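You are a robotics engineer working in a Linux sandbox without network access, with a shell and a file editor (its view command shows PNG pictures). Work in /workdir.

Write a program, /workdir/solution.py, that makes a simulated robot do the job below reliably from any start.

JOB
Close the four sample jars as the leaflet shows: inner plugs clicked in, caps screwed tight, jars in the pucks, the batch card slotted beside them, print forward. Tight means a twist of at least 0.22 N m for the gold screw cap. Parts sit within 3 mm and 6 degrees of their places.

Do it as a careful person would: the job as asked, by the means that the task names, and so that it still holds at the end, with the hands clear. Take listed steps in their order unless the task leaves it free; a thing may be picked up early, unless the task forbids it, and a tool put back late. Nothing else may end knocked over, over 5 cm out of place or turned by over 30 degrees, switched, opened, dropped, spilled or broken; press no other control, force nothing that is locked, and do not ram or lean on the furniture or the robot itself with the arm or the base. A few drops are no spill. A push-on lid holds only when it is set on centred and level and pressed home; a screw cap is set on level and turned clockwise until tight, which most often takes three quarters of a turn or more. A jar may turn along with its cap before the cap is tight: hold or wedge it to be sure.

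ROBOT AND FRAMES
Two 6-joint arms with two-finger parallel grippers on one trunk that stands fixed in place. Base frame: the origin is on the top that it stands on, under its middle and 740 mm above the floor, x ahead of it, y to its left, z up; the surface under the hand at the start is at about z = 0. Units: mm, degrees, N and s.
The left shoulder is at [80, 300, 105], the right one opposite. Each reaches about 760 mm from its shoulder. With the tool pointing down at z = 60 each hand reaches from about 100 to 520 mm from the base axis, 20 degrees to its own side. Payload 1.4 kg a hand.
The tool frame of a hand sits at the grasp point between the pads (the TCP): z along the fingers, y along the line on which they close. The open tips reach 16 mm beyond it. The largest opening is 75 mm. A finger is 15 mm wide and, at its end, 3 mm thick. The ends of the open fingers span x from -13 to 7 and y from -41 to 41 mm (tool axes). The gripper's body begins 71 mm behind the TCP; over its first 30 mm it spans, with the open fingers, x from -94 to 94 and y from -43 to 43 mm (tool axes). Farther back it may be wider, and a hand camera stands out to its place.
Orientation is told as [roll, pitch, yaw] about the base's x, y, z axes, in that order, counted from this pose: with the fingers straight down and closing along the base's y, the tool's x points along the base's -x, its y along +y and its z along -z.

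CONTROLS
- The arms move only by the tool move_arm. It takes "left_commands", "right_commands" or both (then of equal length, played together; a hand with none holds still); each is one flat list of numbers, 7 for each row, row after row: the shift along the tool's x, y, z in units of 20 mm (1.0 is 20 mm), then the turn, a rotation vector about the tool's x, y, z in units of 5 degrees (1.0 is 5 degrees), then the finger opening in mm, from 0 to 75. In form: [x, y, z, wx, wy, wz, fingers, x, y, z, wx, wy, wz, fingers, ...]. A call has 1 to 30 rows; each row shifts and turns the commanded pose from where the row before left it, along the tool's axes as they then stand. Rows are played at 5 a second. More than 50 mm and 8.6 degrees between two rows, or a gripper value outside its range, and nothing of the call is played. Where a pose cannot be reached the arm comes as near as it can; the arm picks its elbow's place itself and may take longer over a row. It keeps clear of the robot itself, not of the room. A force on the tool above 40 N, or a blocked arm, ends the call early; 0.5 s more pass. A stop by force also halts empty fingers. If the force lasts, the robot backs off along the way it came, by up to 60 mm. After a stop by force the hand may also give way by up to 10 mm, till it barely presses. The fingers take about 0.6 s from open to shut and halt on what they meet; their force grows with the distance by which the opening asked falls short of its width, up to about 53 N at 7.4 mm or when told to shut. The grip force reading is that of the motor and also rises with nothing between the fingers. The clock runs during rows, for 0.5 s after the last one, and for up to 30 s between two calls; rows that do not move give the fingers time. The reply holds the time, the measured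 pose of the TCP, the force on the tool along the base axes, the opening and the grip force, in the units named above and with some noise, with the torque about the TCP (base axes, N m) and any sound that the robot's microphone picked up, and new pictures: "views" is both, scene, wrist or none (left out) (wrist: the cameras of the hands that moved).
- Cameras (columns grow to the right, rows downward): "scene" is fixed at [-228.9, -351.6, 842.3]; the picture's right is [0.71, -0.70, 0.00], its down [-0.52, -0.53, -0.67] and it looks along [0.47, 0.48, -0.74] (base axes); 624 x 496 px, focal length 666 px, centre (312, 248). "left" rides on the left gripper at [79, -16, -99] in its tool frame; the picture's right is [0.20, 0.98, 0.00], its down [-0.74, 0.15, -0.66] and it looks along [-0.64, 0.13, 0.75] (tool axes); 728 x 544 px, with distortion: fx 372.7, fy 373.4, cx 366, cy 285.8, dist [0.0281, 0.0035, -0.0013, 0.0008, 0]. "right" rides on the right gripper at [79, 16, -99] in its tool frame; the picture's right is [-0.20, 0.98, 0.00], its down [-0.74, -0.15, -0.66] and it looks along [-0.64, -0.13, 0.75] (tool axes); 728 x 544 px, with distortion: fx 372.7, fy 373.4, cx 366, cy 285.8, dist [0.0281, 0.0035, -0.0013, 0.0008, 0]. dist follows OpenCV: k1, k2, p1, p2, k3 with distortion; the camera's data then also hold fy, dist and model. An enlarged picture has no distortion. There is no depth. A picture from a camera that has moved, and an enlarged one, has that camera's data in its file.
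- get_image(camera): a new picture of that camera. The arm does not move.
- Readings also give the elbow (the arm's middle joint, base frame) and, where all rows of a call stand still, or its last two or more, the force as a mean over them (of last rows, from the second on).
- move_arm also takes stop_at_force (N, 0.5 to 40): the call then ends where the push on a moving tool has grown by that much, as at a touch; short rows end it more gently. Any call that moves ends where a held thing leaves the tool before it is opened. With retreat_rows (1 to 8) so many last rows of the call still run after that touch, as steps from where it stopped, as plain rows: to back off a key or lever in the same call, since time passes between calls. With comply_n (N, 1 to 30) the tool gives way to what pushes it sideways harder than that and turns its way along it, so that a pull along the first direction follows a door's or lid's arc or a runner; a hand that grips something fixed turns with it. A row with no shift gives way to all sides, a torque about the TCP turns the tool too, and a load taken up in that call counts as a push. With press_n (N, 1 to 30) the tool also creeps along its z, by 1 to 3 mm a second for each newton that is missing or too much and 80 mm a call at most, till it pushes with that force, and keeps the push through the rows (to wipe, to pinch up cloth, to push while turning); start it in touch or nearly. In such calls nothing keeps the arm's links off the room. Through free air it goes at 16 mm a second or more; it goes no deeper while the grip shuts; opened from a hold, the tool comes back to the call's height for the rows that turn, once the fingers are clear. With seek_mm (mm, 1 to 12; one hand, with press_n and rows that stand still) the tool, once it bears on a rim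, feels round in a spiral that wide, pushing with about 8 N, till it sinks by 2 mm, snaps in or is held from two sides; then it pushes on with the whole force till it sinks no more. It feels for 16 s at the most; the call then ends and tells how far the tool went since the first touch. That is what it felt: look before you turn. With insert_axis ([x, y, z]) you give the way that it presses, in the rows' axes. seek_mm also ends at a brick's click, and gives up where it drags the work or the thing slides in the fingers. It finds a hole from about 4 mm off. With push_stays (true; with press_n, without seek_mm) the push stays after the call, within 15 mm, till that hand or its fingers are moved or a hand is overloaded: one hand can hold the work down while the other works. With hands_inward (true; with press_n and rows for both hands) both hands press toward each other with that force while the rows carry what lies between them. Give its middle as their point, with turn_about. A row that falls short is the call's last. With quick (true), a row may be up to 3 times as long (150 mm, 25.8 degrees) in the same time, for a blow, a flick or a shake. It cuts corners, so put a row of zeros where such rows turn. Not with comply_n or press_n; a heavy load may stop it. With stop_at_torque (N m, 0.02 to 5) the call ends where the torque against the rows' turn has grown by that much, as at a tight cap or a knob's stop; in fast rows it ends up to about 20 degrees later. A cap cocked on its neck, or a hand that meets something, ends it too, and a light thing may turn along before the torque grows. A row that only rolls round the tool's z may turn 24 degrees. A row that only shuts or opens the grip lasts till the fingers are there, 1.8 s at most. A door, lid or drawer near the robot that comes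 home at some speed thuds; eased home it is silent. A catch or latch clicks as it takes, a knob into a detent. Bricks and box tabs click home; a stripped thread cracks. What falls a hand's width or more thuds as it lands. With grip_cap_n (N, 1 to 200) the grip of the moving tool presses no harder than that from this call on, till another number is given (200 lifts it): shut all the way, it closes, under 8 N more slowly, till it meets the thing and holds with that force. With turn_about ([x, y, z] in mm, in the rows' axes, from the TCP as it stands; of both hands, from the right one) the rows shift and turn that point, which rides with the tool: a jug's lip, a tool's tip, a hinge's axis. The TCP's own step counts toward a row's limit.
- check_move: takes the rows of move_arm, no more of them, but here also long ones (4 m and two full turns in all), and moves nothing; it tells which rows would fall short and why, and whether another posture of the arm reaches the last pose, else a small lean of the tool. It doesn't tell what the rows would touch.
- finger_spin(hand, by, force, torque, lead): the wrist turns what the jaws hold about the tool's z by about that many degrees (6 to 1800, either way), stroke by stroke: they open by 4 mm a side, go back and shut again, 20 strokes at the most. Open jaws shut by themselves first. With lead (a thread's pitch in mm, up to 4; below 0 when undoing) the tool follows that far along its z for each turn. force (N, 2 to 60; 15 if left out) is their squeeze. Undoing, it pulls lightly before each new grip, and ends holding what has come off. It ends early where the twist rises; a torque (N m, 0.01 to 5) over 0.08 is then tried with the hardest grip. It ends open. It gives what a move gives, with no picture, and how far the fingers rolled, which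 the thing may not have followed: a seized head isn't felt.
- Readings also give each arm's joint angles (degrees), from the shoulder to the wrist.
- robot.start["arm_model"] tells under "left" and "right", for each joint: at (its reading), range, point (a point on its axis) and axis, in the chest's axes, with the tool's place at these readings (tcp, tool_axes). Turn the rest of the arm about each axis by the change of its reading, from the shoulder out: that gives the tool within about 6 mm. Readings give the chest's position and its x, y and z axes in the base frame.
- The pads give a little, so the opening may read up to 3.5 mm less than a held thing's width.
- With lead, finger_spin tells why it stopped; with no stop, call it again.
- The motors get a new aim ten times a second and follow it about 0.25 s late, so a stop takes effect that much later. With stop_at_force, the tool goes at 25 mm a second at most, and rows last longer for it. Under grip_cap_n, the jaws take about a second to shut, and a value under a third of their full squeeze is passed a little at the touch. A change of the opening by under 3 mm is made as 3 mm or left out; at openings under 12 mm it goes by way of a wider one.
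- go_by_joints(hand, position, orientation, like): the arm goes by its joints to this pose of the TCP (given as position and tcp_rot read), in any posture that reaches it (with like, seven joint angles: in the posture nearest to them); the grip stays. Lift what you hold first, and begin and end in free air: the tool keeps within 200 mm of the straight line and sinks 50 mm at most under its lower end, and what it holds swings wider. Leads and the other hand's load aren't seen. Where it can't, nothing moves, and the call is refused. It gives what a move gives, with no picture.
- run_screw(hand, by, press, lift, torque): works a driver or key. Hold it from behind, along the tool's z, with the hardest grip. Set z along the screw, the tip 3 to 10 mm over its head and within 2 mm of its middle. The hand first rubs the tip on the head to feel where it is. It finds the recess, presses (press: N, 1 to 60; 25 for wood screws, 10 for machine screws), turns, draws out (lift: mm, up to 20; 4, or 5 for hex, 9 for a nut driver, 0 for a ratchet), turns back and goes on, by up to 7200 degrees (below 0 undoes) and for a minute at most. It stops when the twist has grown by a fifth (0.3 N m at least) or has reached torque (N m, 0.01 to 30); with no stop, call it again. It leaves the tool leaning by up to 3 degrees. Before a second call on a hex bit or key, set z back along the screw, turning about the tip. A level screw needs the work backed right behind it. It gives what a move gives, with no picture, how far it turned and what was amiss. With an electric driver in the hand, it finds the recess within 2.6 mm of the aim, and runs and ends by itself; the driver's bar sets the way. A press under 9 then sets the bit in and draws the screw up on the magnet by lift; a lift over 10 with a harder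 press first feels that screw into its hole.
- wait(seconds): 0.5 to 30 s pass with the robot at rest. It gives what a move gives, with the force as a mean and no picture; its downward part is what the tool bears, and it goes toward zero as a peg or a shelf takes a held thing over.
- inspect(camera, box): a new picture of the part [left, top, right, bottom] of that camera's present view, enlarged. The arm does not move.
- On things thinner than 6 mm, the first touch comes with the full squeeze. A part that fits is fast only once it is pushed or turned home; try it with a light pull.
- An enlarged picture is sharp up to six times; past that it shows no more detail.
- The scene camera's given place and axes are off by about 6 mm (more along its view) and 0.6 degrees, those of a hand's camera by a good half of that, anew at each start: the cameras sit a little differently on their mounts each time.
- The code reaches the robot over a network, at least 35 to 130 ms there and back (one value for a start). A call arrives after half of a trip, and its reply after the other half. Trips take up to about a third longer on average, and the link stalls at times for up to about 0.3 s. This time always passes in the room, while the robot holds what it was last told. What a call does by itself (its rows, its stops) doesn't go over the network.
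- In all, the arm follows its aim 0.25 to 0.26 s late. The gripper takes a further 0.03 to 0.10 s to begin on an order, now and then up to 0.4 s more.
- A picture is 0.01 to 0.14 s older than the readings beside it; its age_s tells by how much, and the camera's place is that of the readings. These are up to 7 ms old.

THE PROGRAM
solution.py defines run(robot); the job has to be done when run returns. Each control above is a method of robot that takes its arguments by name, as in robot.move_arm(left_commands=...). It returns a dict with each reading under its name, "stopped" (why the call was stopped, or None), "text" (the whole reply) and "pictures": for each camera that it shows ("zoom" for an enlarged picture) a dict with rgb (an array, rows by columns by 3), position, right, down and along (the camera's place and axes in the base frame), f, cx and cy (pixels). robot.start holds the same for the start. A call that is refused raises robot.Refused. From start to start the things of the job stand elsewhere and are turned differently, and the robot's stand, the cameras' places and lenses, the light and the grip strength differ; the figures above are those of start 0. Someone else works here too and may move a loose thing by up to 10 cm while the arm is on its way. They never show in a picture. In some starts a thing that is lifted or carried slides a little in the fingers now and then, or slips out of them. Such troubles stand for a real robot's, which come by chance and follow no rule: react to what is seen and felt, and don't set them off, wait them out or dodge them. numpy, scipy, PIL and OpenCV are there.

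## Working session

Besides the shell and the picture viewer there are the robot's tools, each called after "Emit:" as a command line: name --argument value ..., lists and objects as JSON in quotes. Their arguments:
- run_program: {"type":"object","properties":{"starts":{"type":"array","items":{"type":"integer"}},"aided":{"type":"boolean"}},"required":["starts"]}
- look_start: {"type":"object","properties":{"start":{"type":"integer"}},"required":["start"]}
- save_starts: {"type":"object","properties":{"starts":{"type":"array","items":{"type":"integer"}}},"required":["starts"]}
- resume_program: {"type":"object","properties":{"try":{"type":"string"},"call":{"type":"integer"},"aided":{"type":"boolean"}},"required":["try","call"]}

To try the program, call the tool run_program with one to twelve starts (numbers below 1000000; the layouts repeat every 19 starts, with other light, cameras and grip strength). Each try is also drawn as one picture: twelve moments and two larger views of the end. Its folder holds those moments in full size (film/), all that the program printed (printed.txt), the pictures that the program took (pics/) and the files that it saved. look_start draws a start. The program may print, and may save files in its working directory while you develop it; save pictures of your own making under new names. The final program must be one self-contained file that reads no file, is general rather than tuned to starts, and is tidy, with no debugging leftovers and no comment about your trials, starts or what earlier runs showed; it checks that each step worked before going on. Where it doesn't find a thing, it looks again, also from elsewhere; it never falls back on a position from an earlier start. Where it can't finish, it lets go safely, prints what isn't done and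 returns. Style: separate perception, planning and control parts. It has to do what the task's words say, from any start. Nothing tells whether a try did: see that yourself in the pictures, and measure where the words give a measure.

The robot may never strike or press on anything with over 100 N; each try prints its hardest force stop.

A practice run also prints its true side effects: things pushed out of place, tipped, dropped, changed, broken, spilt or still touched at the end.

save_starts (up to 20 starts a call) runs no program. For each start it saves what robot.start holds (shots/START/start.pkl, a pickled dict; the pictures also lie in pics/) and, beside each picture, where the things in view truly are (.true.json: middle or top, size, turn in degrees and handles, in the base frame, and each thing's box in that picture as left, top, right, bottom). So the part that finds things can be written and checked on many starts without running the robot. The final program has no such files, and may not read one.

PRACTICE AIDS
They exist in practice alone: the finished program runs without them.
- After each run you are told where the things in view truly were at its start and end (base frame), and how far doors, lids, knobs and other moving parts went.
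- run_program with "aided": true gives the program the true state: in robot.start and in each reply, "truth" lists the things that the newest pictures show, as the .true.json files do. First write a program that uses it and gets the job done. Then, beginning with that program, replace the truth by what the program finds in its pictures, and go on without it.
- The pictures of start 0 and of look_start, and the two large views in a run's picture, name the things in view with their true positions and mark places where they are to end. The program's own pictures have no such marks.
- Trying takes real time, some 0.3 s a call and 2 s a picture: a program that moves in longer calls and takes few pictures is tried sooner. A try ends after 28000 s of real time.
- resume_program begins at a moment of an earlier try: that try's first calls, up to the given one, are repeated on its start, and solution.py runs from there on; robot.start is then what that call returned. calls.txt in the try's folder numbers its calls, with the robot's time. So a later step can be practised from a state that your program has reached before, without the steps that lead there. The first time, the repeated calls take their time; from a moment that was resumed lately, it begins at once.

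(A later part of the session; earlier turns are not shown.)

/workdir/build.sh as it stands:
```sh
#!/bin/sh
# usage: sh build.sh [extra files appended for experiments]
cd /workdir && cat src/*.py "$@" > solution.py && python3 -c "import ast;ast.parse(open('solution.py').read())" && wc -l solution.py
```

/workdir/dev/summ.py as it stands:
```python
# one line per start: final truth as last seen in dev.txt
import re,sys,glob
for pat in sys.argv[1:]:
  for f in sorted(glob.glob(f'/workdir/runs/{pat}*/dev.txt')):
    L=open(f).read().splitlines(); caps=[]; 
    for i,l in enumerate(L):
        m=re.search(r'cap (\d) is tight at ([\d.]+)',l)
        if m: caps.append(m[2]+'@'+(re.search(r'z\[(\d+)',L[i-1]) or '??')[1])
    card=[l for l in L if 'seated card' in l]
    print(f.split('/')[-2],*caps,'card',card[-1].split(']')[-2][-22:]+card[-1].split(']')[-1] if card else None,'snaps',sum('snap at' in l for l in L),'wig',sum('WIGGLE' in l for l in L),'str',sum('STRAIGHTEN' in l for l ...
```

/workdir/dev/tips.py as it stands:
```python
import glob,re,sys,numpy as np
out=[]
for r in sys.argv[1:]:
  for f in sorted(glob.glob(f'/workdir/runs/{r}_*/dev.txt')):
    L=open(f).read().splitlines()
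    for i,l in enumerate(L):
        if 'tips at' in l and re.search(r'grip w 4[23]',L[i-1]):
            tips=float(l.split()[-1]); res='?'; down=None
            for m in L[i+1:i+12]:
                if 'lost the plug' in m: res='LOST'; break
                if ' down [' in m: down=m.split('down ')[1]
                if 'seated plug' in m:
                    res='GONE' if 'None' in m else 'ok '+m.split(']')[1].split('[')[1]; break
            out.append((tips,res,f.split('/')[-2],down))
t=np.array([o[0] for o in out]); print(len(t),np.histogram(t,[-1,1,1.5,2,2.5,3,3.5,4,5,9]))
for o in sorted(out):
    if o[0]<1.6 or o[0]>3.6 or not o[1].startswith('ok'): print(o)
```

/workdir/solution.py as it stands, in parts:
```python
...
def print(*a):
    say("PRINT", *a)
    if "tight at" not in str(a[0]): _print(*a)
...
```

Emit:
run_program --starts '[242,243,244,245,246,247]' --aided true

```text
start 242: the program ran to its end; ended at 930 s after 646 calls; force stops 0; side effects: none; picture: runs/062_start242/film.png
truly, at the start (base frame, mm): sample jar middle [234.0, 332.0, 21.0], turned 86.0 degrees; sample jar middle [292.0, 241.0, 21.0], turned 4.0 degrees; sample jar middle [178.0, 173.0, 21.0], turned -93.0 degrees; sample jar middle [316.0, 138.0, 21.0], turned -163.0 degrees; batch card middle [514.0, -51.0, 47.0], turned -92.0 degrees; white inner plug middle [268.0, 521.0, 24.0], turned -112.0 degrees; gold screw cap middle [222.0, 88.0, 11.0], turned -110.0 degrees; white inner plug middle [244.0, 460.0, 24.0], turned -112.0 degrees; gold screw cap middle [116.0, 77.0, 11.0], turned -99.0 degrees; white inner plug middle [329.0, 496.0, 24.0], turned -112.0 degrees; gold screw cap middle [352.0, -3.0, 11.0], turned 85.0 degrees; white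 inner plug middle [305.0, 435.0, 24.0], turned -112.0 degrees; gold screw cap middle [216.0, -100.0, 11.0], turned 150.0 degrees; plug board middle [286.0, 478.0, 10.0], turned -112.0 degrees; card stand middle [514.0, -51.0, 14.0], turned -92.0 degrees
truly, at the end (base frame, mm): sample jar middle [420.0, 165.0, 51.0], turned -178.0 degrees; sample jar middle [420.0, 417.0, 51.0], turned -81.0 degrees; sample jar middle [419.0, 249.0, 51.0], turned 81.0 degrees; sample jar middle [421.0, 333.0, 51.0], turned 26.0 degrees; batch card middle [420.0, 78.0, 47.0], turned -90.0 degrees; gold screw cap middle [420.0, 417.0, 68.0], turned -66.0 degrees; gold screw cap middle [421.0, 333.0, 68.0], turned -76.0 degrees; gold screw cap middle [419.0, 249.0, 68.0], turned 65.0 degrees; gold screw cap middle [420.0, 165.0, 68.0], turned 171.0 degrees; plug board middle [286.0, 478.0, 10.0], turned -112.0 degrees
the jar of puck 3: a jar was no longer where it had been seen

start 243: the program ran to its end; ended at 1050 s after 703 calls; force stops 0; side effects: none; picture: runs/062_start243/film.png
truly, at the start (base frame, mm): sample jar middle [245.0, 99.0, 21.0], turned -82.0 degrees; sample jar middle [308.0, 0.0, 21.0], turned 57.0 degrees; sample jar middle [169.0, 66.0, 21.0], turned -171.0 degrees; sample jar middle [285.0, -91.0, 21.0], turned -68.0 degrees; batch card middle [481.0, -341.0, 47.0], turned -74.0 degrees; white inner plug middle [253.0, 308.0, 24.0], turned -89.0 degrees; gold screw cap middle [178.0, -104.0, 11.0], turned -68.0 degrees; white inner plug middle [254.0, 242.0, 24.0], turned -89.0 degrees; gold screw cap middle [265.0, -375.0, 11.0], turned -152.0 degrees; white inner plug middle [319.0, 309.0, 24.0], turned -89.0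 degrees; gold screw cap middle [280.0, -182.0, 11.0], turned -67.0 degrees; white inner plug middle [320.0, 243.0, 24.0], turned -89.0 degrees; gold screw cap middle [378.0, -315.0, 11.0], turned -92.0 degrees; card stand middle [481.0, -341.0, 14.0], turned -74.0 degrees; plug board middle [287.0, 276.0, 10.0], turned -89.0 degrees; leaflet middle [617.0, 83.0, 133.0], turned -80.0 degrees
truly, at the end (base frame, mm): sample jar middle [421.0, 82.0, 51.0], turned 128.0 degrees; sample jar middle [420.0, -85.0, 51.0], turned 131.0 degrees; sample jar middle [420.0, 165.0, 51.0], turned 44.0 degrees; sample jar middle [419.0, -3.0, 51.0], turned 155.0 degrees; batch card middle [420.0, -173.0, 47.0], turned -90.0 degrees; white inner plug middle [420.0, -85.0, 70.0], turned -101.0 degrees; gold screw cap middle [420.0, 165.0, 68.0], turned -79.0 degrees; white inner plug middle [419.0, -3.0, 70.0], turned 83.0 degrees; gold screw cap middle [421.0, 82.0, 68.0], turned -74.0 degrees; gold screw cap middle [419.0, -3.0, 68.0], turned -78.0 degrees; plug board middle [287.0, 276.0, 10.0], turned -89.0 degrees; card stand middle [481.0, -341.0, 14.0], turned -74.0 degrees

start 244: the program ran to its end; ended at 1061 s after 666 calls; force stops 0; side effects: none; picture: runs/062_start244/film.png
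truly, at the start (base frame, mm): sample jar middle [217.0, 106.0, 21.0], turned -93.0 degrees; sample jar middle [300.0, 65.0, 21.0], turned -68.0 degrees; sample jar middle [204.0, -22.0, 21.0], turned -29.0 degrees; sample jar middle [321.0, -49.0, 21.0], turned -145.0 degrees; batch card middle [537.0, -290.0, 47.0], turned -97.0 degrees; white inner plug middle [193.0, 264.0, 24.0], turned -90.0 degrees; white inner plug middle [192.0, 198.0, 24.0], turned -90.0 degrees; gold screw cap middle [175.0, -313.0, 11.0], turned 60.0 degrees; white inner plug middle [259.0, 264.0, 24.0], turned -90.0 degrees; gold screw cap middle [310.0, -199.0, 11.0], turned 162.0 degrees; white inner plug middle [258.0, 198.0, 24.0], turned -90.0 degrees; gold screw cap middle [435.0, -311.0, 11.0], turned 99.0 degrees; card stand middle [537.0, -290.0, 14.0], turned -97.0 degrees; plug board middle [225.0, 231.0, 10.0], turned -90.0 degrees; leaflet middle [596.0, 0.0, 133.0], turned -90.0 degrees; red tote middle [700.0, 520.0, 45.0], turned -86.0 degrees
truly, at the end (base frame, mm): sample jar middle [420.0, 166.0, 51.0], turned 122.0 degrees; sample jar middle [420.0, 83.0, 51.0], turned 125.0 degrees; sample jar middle [419.0, -2.0, 51.0], turned 158.0 degrees; sample jar middle [419.0, -86.0, 51.0], turned 82.0 degrees; batch card middle [420.0, -171.0, 47.0], turned -90.0 degrees; white inner plug middle [419.0, -86.0, 70.0], turned 63.0 degrees; gold screw cap middle [419.0, -2.0, 68.0], turned -73.0 degrees; white inner plug middle [419.0, -2.0, 70.0], turned 148.0 degrees; gold screw cap middle [419.0, -86.0, 68.0], turned 25.0 degrees; gold screw cap middle [420.0, 166.0, 68.0], turned 177.0 degrees; gold screw cap middle [420.0, 83.0, 68.0], turned 118.0 degrees;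 plug board middle [225.0, 231.0, 10.0], turned -90.0 degrees; card stand middle [537.0, -290.0, 14.0], turned -97.0 degrees

start 245: the program ran to its end; ended at 945 s after 665 calls; force stops 0; side effects: none; picture: runs/062_start245/film.png
truly, at the start (base frame, mm): sample jar middle [164.0, 140.0, 21.0], turned -168.0 degrees; sample jar middle [290.0, 93.0, 21.0], turned -80.0 degrees; sample jar middle [123.0, 49.0, 21.0], turned 178.0 degrees; sample jar middle [304.0, 11.0, 21.0], turned 19.0 degrees; batch card middle [459.0, -244.0, 47.0], turned -112.0 degrees; white inner plug middle [217.0, 322.0, 24.0], turned -80.0 degrees; gold screw cap middle [214.0, -149.0, 11.0], turned -141.0 degrees; gold screw cap middle [104.0, -108.0, 11.0], turned 108.0 degrees; white inner plug middle [282.0, 334.0, 24.0], turned -80.0 degrees; gold screw cap middle [341.0, -107.0, 11.0], turned 100.0 degrees; white inner plug middle [294.0, 269.0, 24.0], turned -80.0 degrees; gold screw cap middle [336.0, -193.0, 11.0], turned -78.0 degrees; card stand middle [459.0, -244.0, 14.0], turned -112.0 degrees; plug board middle [256.0, 295.0, 10.0], turned -80.0 degrees; leaflet middle [661.0, 45.0, 133.0], turned -85.0 degrees
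truly, at the end (base frame, mm): sample jar middle [421.0, 98.0, 51.0], turned 28.0 degrees; sample jar middle [420.0, 183.0, 51.0], turned 126.0 degrees; sample jar middle [419.0, 15.0, 51.0], turned -134.0 degrees; batch card middle [420.0, -71.0, 47.0], turned -90.0 degrees; gold screw cap middle [419.0, 266.0, 68.0], turned -120.0 degrees; gold screw cap middle [421.0, 98.0, 68.0], turned 105.0 degrees; gold screw cap middle [420.0, 183.0, 68.0], turned 93.0 degrees; gold screw cap middle [419.0, 15.0, 68.0], turned -85.0 degrees; plug board middle [256.0, 295.0, 10.0], turned -80.0 degrees; card stand middle [459.0, -243.0, 14.0], turned -112.0 degrees

start 246: the program ran to its end; ended at 1009 s after 652 calls; force stops 0; side effects: none; picture: runs/062_start246/film.png
truly, at the start (base frame, mm): sample jar middle [138.0, 125.0, 21.0], turned -34.0 degrees; sample jar middle [303.0, 139.0, 21.0], turned 59.0 degrees; sample jar middle [175.0, 34.0, 21.0], turned 61.0 degrees; sample jar middle [310.0, -22.0, 21.0], turned -11.0 degrees; batch card middle [541.0, -206.0, 47.0], turned -96.0 degrees; white inner plug middle [236.0, 336.0, 24.0], turned -81.0 degrees; gold screw cap middle [221.0, -106.0, 11.0], turned -45.0 degrees; white inner plug middle [246.0, 271.0, 24.0], turned -81.0 degrees; white inner plug middle [301.0, 347.0, 24.0], turned -81.0 degrees; gold screw cap middle [452.0, -190.0, 11.0], turned 20.0 degrees; white inner plug middle [312.0, 282.0, 24.0], turned -81.0 degrees; gold screw cap middle [386.0, -310.0, 11.0], turned -167.0 degrees; plug board middle [274.0, 309.0, 10.0], turned -81.0 degrees; card stand middle [541.0, -206.0, 14.0], turned -96.0 degrees; leaflet middle [652.0, 132.0, 133.0], turned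 -110.0 degrees
truly, at the end (base frame, mm): sample jar middle [420.0, 99.0, 51.0], turned -145.0 degrees; sample jar middle [419.0, 182.0, 51.0], turned -102.0 degrees; sample jar middle [419.0, 266.0, 51.0], turned -71.0 degrees; sample jar middle [421.0, 13.0, 51.0], turned -153.0 degrees; batch card middle [420.0, -71.0, 47.0], turned -90.0 degrees; gold screw cap middle [419.0, 266.0, 68.0], turned -9.0 degrees; gold screw cap middle [419.0, 182.0, 68.0], turned 144.0 degrees; gold screw cap middle [421.0, 13.0, 68.0], turned 15.0 degrees; gold screw cap middle [420.0, 99.0, 68.0], turned -147.0 degrees; plug board middle [274.0, 309.0, 10.0], turned -81.0 degrees

start 247: the program ran to its end; ended at 1017 s after 686 calls; force stops 0; side effects: none; picture: runs/062_start247/film.png
truly, at the start (base frame, mm): sample jar middle [252.0, 96.0, 21.0], turned 75.0 degrees; sample jar middle [336.0, 122.0, 21.0], turned -65.0 degrees; sample jar middle [164.0, 10.0, 21.0], turned 106.0 degrees; sample jar middle [281.0, -8.0, 21.0], turned -142.0 degrees; batch card middle [479.0, -231.0, 47.0], turned -121.0 degrees; white inner plug middle [252.0, 378.0, 24.0], turned -96.0 degrees; gold screw cap middle [120.0, -80.0, 11.0], turned 8.0 degrees; white inner plug middle [244.0, 312.0, 24.0], turned -96.0 degrees; white inner plug middle [317.0, 370.0, 24.0], turned -96.0 degrees; gold screw cap middle [353.0, -156.0, 11.0], turned -110.0 degrees; white inner plug middle [310.0, 305.0, 24.0], turned -96.0 degrees; gold screw cap middle [384.0, -259.0, 11.0], turned 74.0 degrees; card stand middle [479.0, -231.0, 14.0], turned -121.0 degrees; plug board middle [281.0, 341.0, 10.0], turned -96.0 degrees; leaflet middle [628.0, 124.0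, 133.0], turned -95.0 degrees
truly, at the end (base frame, mm): sample jar middle [419.0, 182.0, 51.0], turned -56.0 degrees; sample jar middle [420.0, 14.0, 51.0], turned 127.0 degrees; sample jar middle [420.0, 267.0, 51.0], turned -23.0 degrees; sample jar middle [421.0, 98.0, 51.0], turned 65.0 degrees; batch card middle [420.0, -72.0, 47.0], turned -90.0 degrees; gold screw cap middle [420.0, 267.0, 68.0], turned 72.0 degrees; gold screw cap middle [420.0, 14.0, 68.0], turned 10.0 degrees; gold screw cap middle [419.0, 182.0, 68.0], turned -112.0 degrees; gold screw cap middle [421.0, 98.0, 68.0], turned 87.0 degrees; plug board middle [281.0, 341.0, 10.0], turned -96.0 degrees; card stand middle [479.0, -231.0, 14.0], turned -122.0 degrees
```

```bash
cd /workdir && python3 dev/summ.py 062; python3 dev/tips.py 062; cat src/10_geometry.py
```

```text
062_start242 0.29@58 0.30@58 0.33@58 0.41@58 card z[12.0, 82.0t0y-90 snaps 4 wig 0 str 0 rec 1
062_start243 0.31@58 0.37@58 0.32@58 0.31@58 card z[12.0, 82.0t0y-90 snaps 4 wig 0 str 0 rec 0
062_start244 0.36@58 0.37@58 0.31@58 0.35@58 card z[12.0, 82.0t0y-90 snaps 4 wig 0 str 0 rec 0
062_start245 0.30@58 0.34@58 0.41@58 0.38@58 card z[12.0, 82.0t0y-90 snaps 4 wig 0 str 0 rec 0
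062_start246 0.33@58 0.37@58 0.30@58 0.35@58 card z[12.0, 82.0t0y-90 snaps 4 wig 0 str 0 rec 0
062_start247 0.31@58 0.32@58 0.31@58 0.31@58 card z[12.0, 82.0t0y-90 snaps 4 wig 0 str 0 rec 0
24 (array([0, 1, 2, 8, 9, 4, 0, 0, 0]), array([-1. ,  1. ,  1.5,  2. ,  2.5,  3. ,  3.5,  4. ,  5. ,  9. ]))
(1.3, 'ok  0.1 -1.3  0.9  0.  -0.3 -0. ', '062_start243', '[0.3 0.5 2.3 0.3 0.1 0.1] [0.7, 0.1, 0.0]')
"""Close four sample jars as the leaflet shows: jars into the pucks, plugs, caps, and the batch card in its slot.

Perception fits the parts' outlines to the pictures of the hands' cameras, and keeps each arm calibrated against
the rack. Planning chooses the hand, the grip and the way. Control moves the soft arms and checks every step.
"""
import contextlib
import copy
import itertools
import math
from dataclasses import dataclass

import cv2
import numpy as np
from scipy.ndimage import gaussian_filter1d, map_coordinates, maximum_filter
from scipy.spatial.transform import Rotation

# =============================================================================
# Geometry (mm and degrees; a pose is a 4 x 4 matrix, a twist is shift + turn)
# =============================================================================

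UP = np.array([0.0, 0.0, 1.0])
FINGERS_DOWN = np.diag([-1.0, 1.0, -1.0])


def turn(vector):
    """Rotation matrix of a rotation vector."""
    return cv2.Rodrigues(np.radians(np.asarray(vector, float)))[0]


def turn_vector(matrix):
    return np.degrees(Rotation.from_matrix(matrix).as_rotvec())


def pose(position=(0, 0, 0), rotation=None):
    result = np.eye(4)
    result[:3, 3] = position
    if rotation is not None:
        result[:3, :3] = rotation
    return result


def inverse(a):
    return pose(-a[:3, :3].T @ a[:3, 3], a[:3, :3].T)


def apply(a, points):
    return np.asarray(points, float) @ a[:3, :3].T + a[:3, 3]


def shifted(a, shift):
    return pose(a[:3, 3] + shift, a[:3, :3])


def raised(a, height):
    return shifted(a, height * UP)


def twist_pose(twist):
    return pose(twist[:3], turn(twist[3:]))


def twist_between(a, b):
    """The twist, in the axes of pose a, that leads to pose b."""
    step = inverse(a) @ b
    return np.r_[step[:3, 3], turn_vector(step[:3, :3])]


def distance_and_angle(a, b):
    twist = twist_between(a, b)
    return np.linalg.norm(twist[:3]), np.linalg.norm(twist[3:])


def twist_transfer(a):
    """Matrix that rewrites a small twist of frame a as one of its parent frame."""
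    rotation = a[:3, :3]
    result = np.zeros((6, 6))
    result[:3, :3] = result[3:, 3:] = rotation
    result[:3, 3:] = np.radians(np.cross(a[:3, 3], rotation.T).T)
    return result


def turned_about(a, point, vector):
    """Pose a, turned about a point; the point and the rotation vector are in the parent frame."""
    rotation = turn(vector)
    return pose(point + rotation @ (a[:3, 3] - point), rotation @ a[:3, :3])


def spun(a, angle):
    """Pose a, turned anticlockwise about its own z."""
    return a @ pose(rotation=turn([0, 0, angle]))


def hand_rotation(heading, lean):
    """Fingers down, hand turned to a heading, fingertips swung forward by the lean."""
    return turn([0, 0, heading]) @ turn([0, -lean, 0]) @ FINGERS_DOWN


def bearing(vector):
    return math.degrees(math.atan2(vector[1], vector[0]))


def direction(angle):
    return np.array([math.cos(math.radians(angle)), math.sin(math.radians(angle)), 0.0])


def wrapped(angle):
    return (angle + 180.0) % 360.0 - 180.0


def tilt_of(a):
    return math.degrees(math.acos(np.clip(a[2, 2], -1, 1)))


def levelled(a, height):
    """Pose a set upright, with its origin at a height."""
    return pose([a[0, 3], a[1, 3], height], turn([0, 0, bearing(a[:3, 0])]))


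def with_axis(position, axis):
    """A pose whose z points along an axis."""
    tilt = math.degrees(math.acos(np.clip(axis[2], -1, 1)))
    return pose(position, turn([0, 0, bearing(axis)]) @ turn([0, tilt, 0]))


def gap(a, b):
    """Horizontal distance between two points."""
    return math.hypot(a[0] - b[0], a[1] - b[1])


def distances_to_segment(points, first, last):
    share = np.clip((points - first) @ (last - first) / ((last - first) @ (last - first)), 0, 1)
    return np.linalg.norm(points - first - share[:, None] * (last - first), axis=1)


def spread(*deviations):
    """Covariance with these standard deviations."""
    return np.diag(np.square(np.array(deviations, float)))


class Kinematics:
    """Forward and inverse kinematics of one arm, from the robot's own description."""

    JOINTS = [0, 1, 3, 4, 5, 6]

    def __init__(self, start, side):
        model = start["arm_model"][side]
        chest = pose(start["chest position"], np.array(start["chest axes"]).T)
        self.zero = np.array(model["at"])[self.JOINTS]
        self.limits = np.array(model["range"])[self.JOINTS]
        self.points = apply(chest, np.array(model["point"])[self.JOINTS])
        axes = np.array(model["axis"])[self.JOINTS] @ chest[:3, :3].T
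        self.axes = axes / np.linalg.norm(axes, axis=1)[:, None]
        tool_axes = Rotation.from_matrix(np.array(model["tool_axes"]).T).as_matrix()
        self.tool = chest @ pose(model["tcp"], tool_axes)
        self.base = self.points[0] * [1, 1, 0]
        self._measure_links()

    def _measure_links(self):
        """Link geometry in a reference posture: arm pointing ahead, wrist not swung aside."""
        self.reference = self.zero.copy()
        self.reference[0] -= (bearing(self.axes[1]) - 90.0) / self.axes[0, 2]
        self.reference[4] = self.limits[4].mean()
        tool, points, axes = self.chain(self.reference)
        centre = points[5] + axes[5] * ((points[4] - points[5]) @ axes[5])
        self.wrist_in_tool = apply(inverse(tool), centre)
        self.wrist_axes = np.array([axes[4], axes[1], np.cross(axes[4], axes[1])]).T
        self.roll_sign = np.sign(axes[5] @ self.wrist_axes[:, 2])
        self.reference_rotation = tool[:3, :3]
        plane = [complex(p[2], p[0] - self.base[0]) for p in (*points[1:4], centre)]
        self.shoulder, self.links = plane[0], np.diff(plane)

    def chain(self, angles):
        """The tool's pose, and a point on and the direction of each joint's axis."""
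        moved, points, axes = np.eye(4), [], []
        for point, axis, change in zip(self.points, self.axes, angles - self.zero):
            points.append(apply(moved, point))
            axes.append(moved[:3, :3] @ axis)
            moved = moved @ turned_about(np.eye(4), point, axis * change)
        return moved @ self.tool, np.array(points), np.array(axes)

    def solve(self, tool, zero_errors=0.0):
        """Joint angles for a tool pose (elbow up), and how many degrees they keep from their limits."""
        centre = apply(tool, self.wrist_in_tool) - self.base
        swing = bearing(centre)
        wrist = self.wrist_axes.T @ turn([0, 0, -swing]) @ tool[:3, :3] @ self.reference_rotation.T @ self.wrist_axes
        pitch = math.atan2(wrist[0, 2], wrist[2, 2])
        aside = math.asin(np.clip(-wrist[1, 2], -1, 1))
        roll = math.atan2(wrist[1, 0], wrist[1, 1])
        reach = complex(centre[2], math.hypot(*centre[:2])) - self.shoulder - self.links[2] * np.exp(1j * pitch)
        upper, fore = abs(self.links[0]), abs(self.links[1])
        cosine = (abs(reach) ** 2 - upper ** 2 - fore ** 2) / (2 * upper * fore)
        bend = math.acos(np.clip(cosine, -1, 1))
        upper_angle = np.angle(reach) - math.atan2(fore * math.sin(bend), upper + fore * math.cos(bend))
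        first = upper_angle - np.angle(self.links[0])
        second = upper_angle + bend - np.angle(self.links[1])
        changes = np.degrees([0, first, second - first, pitch - second, aside, roll * self.roll_sign])
        changes[0] = swing * self.axes[0, 2]
        angles = wrapped(self.reference + changes - zero_errors)
        margin = min((angles - self.limits[:, 0]).min(), (self.limits[:, 1] - angles).min(), math.degrees(bend) - 18.0)
        return angles, margin if abs(cosine) <= 1 else -90.0
```

```bash
cd /workdir && sh build.sh && python3 dev/unused.py; awk 'length>120' solution.py; grep -n -i "truth\|open(\|pickle\|trial\|debug\|TODO\|run [0-9]\|start [0-9]\|imwrite" solution.py; grep -n "print(" solution.py; rm -rf src_old9; cp -r src src_old9; cp solution.py final_candidate_1.py; md5sum solution.py; cat src/20_vision.py
```

```text
2363 solution.py
never read: ['_', 'run']
undefined: set()
2147:                print(f"{what}: {reason}")
2165:            print(f"Not done: {what}")
2340:        print(f"cap {index + 1} is tight at {twist:.2f} N m")
4345751a0d6139ed0bc702052f5f2ab6  solution.py


# =============================================================================
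# Perception: pictures, outlines, and fitting one to the other
# =============================================================================

def brightness(colours):
    return np.mean(colours, -1)


def warmth(colours):
    """How much redder than blue, on a log scale, so that a colour cast only shifts it."""
    return np.log((colours[..., 0] + 8.0) / (colours[..., 2] + 8.0))


class View:
    """One picture with its lens and the pose that its camera is believed to have."""

    def __init__(self, picture):
        self.rgb = picture["rgb"]
        self.image = cv2.GaussianBlur(self.rgb.astype(np.float32), (0, 0), 0.7)
        self.size = np.array(self.rgb.shape[1::-1])
        self.focal = np.array([picture["f"], picture.get("fy", picture["f"])], float)
        self.centre = np.array([picture["cx"], picture["cy"]]) - 0.5
        self.distortion = np.array(picture.get("dist", [0] * 5), float)
        axes = np.array([picture["right"], picture["down"], picture["along"]]).T
        self.told_pose = pose(picture["position"], Rotation.from_matrix(axes).as_matrix())
        self.pose = self.told_pose
        self.hidden = np.zeros(self.rgb.shape[:2], bool)

    def pixels(self, local):
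        """Pixels of points given in the camera's frame; points behind it land far outside."""
        depth = np.maximum(local[..., 2], 1.0)
        x, y = np.clip(local[..., 0] / depth, -3, 3), np.clip(local[..., 1] / depth, -3, 3)
        k1, k2, p1, p2 = self.distortion[:4]
        r2 = x * x + y * y
        gain = 1 + k1 * r2 + k2 * r2 * r2
        bent = np.stack([x * gain + 2 * p1 * x * y + p2 * (r2 + 2 * x * x),
                         y * gain + p1 * (r2 + 2 * y * y) + 2 * p2 * x * y], -1)
        return np.where(local[..., 2:] > 1.0, bent * self.focal + self.centre, -1e4)

    def straightened(self, pixels):
        """Pixels as a lens without distortion would show them."""
        lens = np.array([[self.focal[0], 0, self.centre[0]], [0, self.focal[1], self.centre[1]], [0, 0, 1]])
        return cv2.undistortPoints(pixels.astype(np.float32), lens, self.distortion, P=lens)[:, 0]

    def project(self, points):
        return self.pixels(apply(inverse(self.pose), points))

    def shows(self, pixels, border=2):
        """Which pixels lie in the picture and are not hidden by the camera's own hand."""
        inside = ((pixels >= border) & (pixels < self.size - 1 - border)).all(-1)
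        index = np.clip(pixels, 0, self.size - 1).astype(int)
        return inside & ~self.hidden[index[..., 1], index[..., 0]]

    def sample(self, pixels):
        flat = pixels.reshape(-1, 2)[:, ::-1].T
        planes = [map_coordinates(self.image[..., c], flat, order=1, mode="nearest") for c in range(3)]
        return np.stack(planes, -1).reshape(pixels.shape[:-1] + (3,))

    def colours(self, points):
        """Colours at those of the points that the picture shows."""
        pixels = self.project(points)
        return self.sample(pixels[self.shows(pixels)])

    def cooling(self, first, second):
        """How clearly (0 to 1) a warm colour ends between two of the picture's colours, in hue and in amount."""
        hue = warmth(first) - warmth(second)
        amount = (first - second) / np.median(self.image[::16, ::16], (0, 1)) @ [1.0, 0.0, -1.0]
        return np.clip(np.minimum(hue - 0.1, 2 * amount) / 0.2, 0.0, 1.0)


COOLER = 2


@dataclass
class Outline:
    """Points on a thing's visible edges.

    `across` points over the edge, along the surface; `step` is +1 where it gets brighter that way, -1 where it
    gets darker, 0 where either may happen, and COOLER where a warm colour ends.
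    """
    points: np.ndarray
    along: np.ndarray
    across: np.ndarray
    step: np.ndarray

    @classmethod
    def joined(cls, parts):
        return cls(*(np.concatenate([getattr(p, name) for p in parts]) for name in cls.__annotations__))

    @classmethod
    def circle(cls, centre, radius, step=0, count=72):
        angles = (np.arange(count) + 0.5) * 2 * np.pi / count
        outward = np.c_[np.cos(angles), np.sin(angles), np.zeros(count)]
        return cls(np.add(centre, radius * outward), np.cross(UP, outward), outward, np.full(count, step))

    @classmethod
    def line(cls, first, last, across, step=0, spacing=2.5):
        span = np.subtract(last, first)
        count = max(2, round(np.linalg.norm(span) / spacing))
        points = first + np.linspace(0, 1, count)[:, None] * span
        along = np.tile(span / np.linalg.norm(span), (count, 1))
        return cls(points, along, np.tile(np.asarray(across, float), (count, 1)), np.full(count, step))

    def where(self, keep):
        return Outline(self.points[keep], self.along[keep], self.across[keep], self.step[keep])

    def facing(self, eye, low, high=1.0):
        """The points whose `across` is turned toward the eye by a cosine between low and high."""
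        toward = (eye - self.points) * [1, 1, 0]
        cosine = (toward * self.across).sum(1) / np.maximum(np.linalg.norm(toward, axis=1), 1e-6)
        return self.where((cosine >= low) & (cosine <= high))

    def clear_of(self, eye, cylinders):
        """The points that no upright cylinder (x, y, radius, bottom, top) hides from the eye."""
        keep = np.ones(len(self.points), bool)
        ray = eye - self.points
        flat = np.maximum((ray[:, :2] ** 2).sum(1), 1e-6)
        for x, y, radius, bottom, top in cylinders:
            enter, leave = np.sort([np.clip((z - self.points[:, 2]) / ray[:, 2], 0, 1) for z in (bottom, top)], 0)
            offset = np.array([x, y]) - self.points[:, :2]
            nearest = np.clip((offset * ray[:, :2]).sum(1) / flat, enter, leave)
            keep &= (np.linalg.norm(offset - nearest[:, None] * ray[:, :2], axis=1) > radius) | (leave <= enter)
        return self.where(keep)


@dataclass
class Fit:
    """A thing's pose in the camera's frame, and how well the picture bears it out."""
    in_camera: np.ndarray
    information: np.ndarray
    count: int              # of the outline's points, those that lie on an edge
    shown: int              # and those that the picture shows

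    @property
    def support(self):
        return self.count / max(self.shown, 1)

    def good(self, support, count):
        return self.support >= support and self.count >= count


class EdgeFitter:
    """Moves an outline until it lies on the edges of a picture."""

    WEAKEST_EDGE = 1.5      # grey levels per pixel
    EDGE_NOISE = 0.35       # pixels
    INDEPENDENT_POINTS = 60

    def __init__(self, view, outline_for):
        """`outline_for(eye)` gives the outline as seen from a point in the thing's own frame."""
        self.view, self.outline_for = view, outline_for

    def _visible(self, in_camera):
        outline = self.outline_for(inverse(in_camera)[:3, 3])
        outline = outline.where(self.view.shows(self.view.pixels(apply(in_camera, outline.points)), border=4))
        at, ahead, beyond = [self.view.pixels(apply(in_camera, outline.points + 0.1 * offset))
                             for offset in (0.0, outline.along, outline.across)]
        normal = (ahead - at)[:, ::-1] * [1, -1]
        normal /= np.maximum(np.linalg.norm(normal, axis=1), 1e-9)[:, None]
        normal *= np.where(((beyond - at) * normal).sum(1) < 0, -1, 1)[:, None]
        return outline, at, normal

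    def _edge_strength(self, outline, at, normal, offsets):
        def profile(further=0.0):
            return self.view.sample(at[:, None] + normal[:, None] * (offsets + further)[None, :, None])
        spacing, step = offsets[1] - offsets[0], outline.step[:, None]
        slope = gaussian_filter1d(profile(), 0.5 / spacing, axis=1, order=1, mode="nearest") / spacing
        strength = np.where(np.abs(step) == 1, slope.mean(2) * step, np.sqrt((slope ** 2).mean(2)))
        if (step == COOLER).any():
            strength *= np.where(step == COOLER, self.view.cooling(profile(-2.0), profile(2.0)), 1.0)
        return strength

    def _jacobian(self, in_camera, points, normal):
        local = apply(in_camera, points)
        scaled = normal * self.view.focal / local[:, 2:]
        pull = np.c_[scaled, -(scaled * local[:, :2]).sum(1) / local[:, 2]] @ in_camera[:3, :3]
        return np.c_[pull, np.radians(np.cross(points, pull))]

    def search(self, guess, spans, stride):
        """The best of a grid of shifts of the guess, up to `spans` along the thing's axes."""
        outline, at, normal = self._visible(guess)
        if len(at) < 10:
            return guess
        grid = [np.arange(-(span // stride), span // stride + 1) * stride for span in spans]
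        shifts = np.stack(np.meshgrid(*grid), -1).reshape(-1, 3)
        moves = self._jacobian(guess, outline.points, normal)[:, :3] @ shifts.T
        reach = math.ceil(min(np.abs(moves).max(), 60.0)) + 2
        strength = self._edge_strength(outline, at, normal, np.arange(-reach, reach + 0.1, 0.5))
        strength = gaussian_filter1d(strength / (np.abs(strength) + 6.0), 1.5, axis=1)
        index = np.clip(np.round((moves + reach) * 2).astype(int), 0, strength.shape[1] - 1)
        return guess @ pose(shifts[np.take_along_axis(strength, index, 1).sum(0).argmax()])

    def refine(self, guess, covariance, first=None, reaches=(5.0, 4.0, 3.0, 2.0, 2.0, 1.5)):
        """Robust least squares on the edges near the outline; `covariance` is that of the guess."""
        current = guess if first is None else first
        prior = np.linalg.inv(covariance)
        for reach in reaches:
            outline, at, normal = self._visible(current)
            if len(at) < 10:
                return Fit(guess, np.zeros((6, 6)), 0, len(at))
            offsets = np.arange(-reach - 0.75, reach + 0.8, 0.25)
            strength = self._edge_strength(outline, at, normal, offsets)
            peak = (strength[:, 1:-1] >= strength[:, :-2]) & (strength[:, 1:-1] > strength[:, 2:])
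            merit = np.where(peak, strength[:, 1:-1], 0.0) * np.exp(-0.5 * (offsets[1:-1] / reach) ** 2)
            found = merit.max(1) > self.WEAKEST_EDGE
            miss = offsets[1:-1][merit.argmax(1)]
            jacobian = self._jacobian(current, outline.points, normal)
            worth = found * min(1.0, self.INDEPENDENT_POINTS / max(found.sum(), 1)) / self.EDGE_NOISE ** 2
            back, change = twist_between(current, guess), np.zeros(6)
            for _ in range(4):
                weight = worth / (1 + ((miss - jacobian @ change) / (0.3 * reach)) ** 2)
                information = jacobian.T @ (jacobian * weight[:, None])
                change = np.linalg.solve(information + prior, jacobian.T @ (weight * miss) + prior @ back)
            current = current @ twist_pose(change)
        close = found & (np.abs(miss - jacobian @ change) < 0.8)
        return Fit(current, information, int(close.sum()), len(close))


def find_ellipses(view, usual_brightness):
    """(middle, matrix that maps it onto the unit circle) of each ellipse along whose better half an edge runs."""
    image = cv2.GaussianBlur(view.image * (110.0 / usual_brightness), (0, 0), 0.6)
    slopes = [cv2.Sobel(image, cv2.CV_32F, *order).astype(np.int16) for order in ((1, 0), (0, 1))]
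    edges = cv2.Canny(*slopes, 14, 28, L2gradient=True) * ~view.hidden
    found = {}
    for curve in cv2.findContours(edges, cv2.RETR_LIST, cv2.CHAIN_APPROX_NONE)[0]:
        curve = view.straightened(curve) if len(curve) > 70 else ()
        for length in (70, 105, 160, 240, 360):
            for first in range(0, len(curve) - length + 1, length // 4):
                arc = curve[first:first + length]
                middle, (width, height), angle = cv2.fitEllipse(arc)
                if 20.0 < width <= height < 300.0 and width > 0.3 * height:
                    to_circle = np.diag([2 / width, 2 / height]) @ turn([0, 0, -angle])[:2, :2]
                    round_arc = ((arc - middle) @ to_circle.T) @ [1, 1j]
                    if np.std(np.abs(round_arc)) * width < 1.0 and np.ptp(np.unwrap(np.angle(round_arc))) > 3.0:
                        found[tuple(np.round(np.r_[middle, width, height] / 6.0))] = middle, to_circle
    return list(found.values())


def circles_behind(view, middle, to_circle):
    """The two (middle, normal toward the camera) of a circle of radius 1 that shows as an ellipse."""
    from_ray = np.r_[np.c_[to_circle * view.focal, to_circle @ (view.centre - middle)], [[0, 0, 1]]]
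    (low, between, high), axes = np.linalg.eigh(from_ray.T @ np.diag([1, 1, -1]) @ from_ray)
    ahead = axes[:, 0] * np.sign(axes[2, 0]) * math.sqrt((between - low) / (high - low))
    aside = axes[:, 2] * math.sqrt((high - between) / (high - low))
    return [((high * ahead + low * side) / math.sqrt(-high * low), -ahead - side) for side in (aside, -aside)]
```

```bash
cd /workdir && md5sum solution.py final_candidate_1.py && wc -l solution.py && python -c "import ast;ast.parse(open('solution.py').read());print('ok')"
```

```text
4345751a0d6139ed0bc702052f5f2ab6  solution.py
4345751a0d6139ed0bc702052f5f2ab6  final_candidate_1.py
2363 solution.py
ok
```

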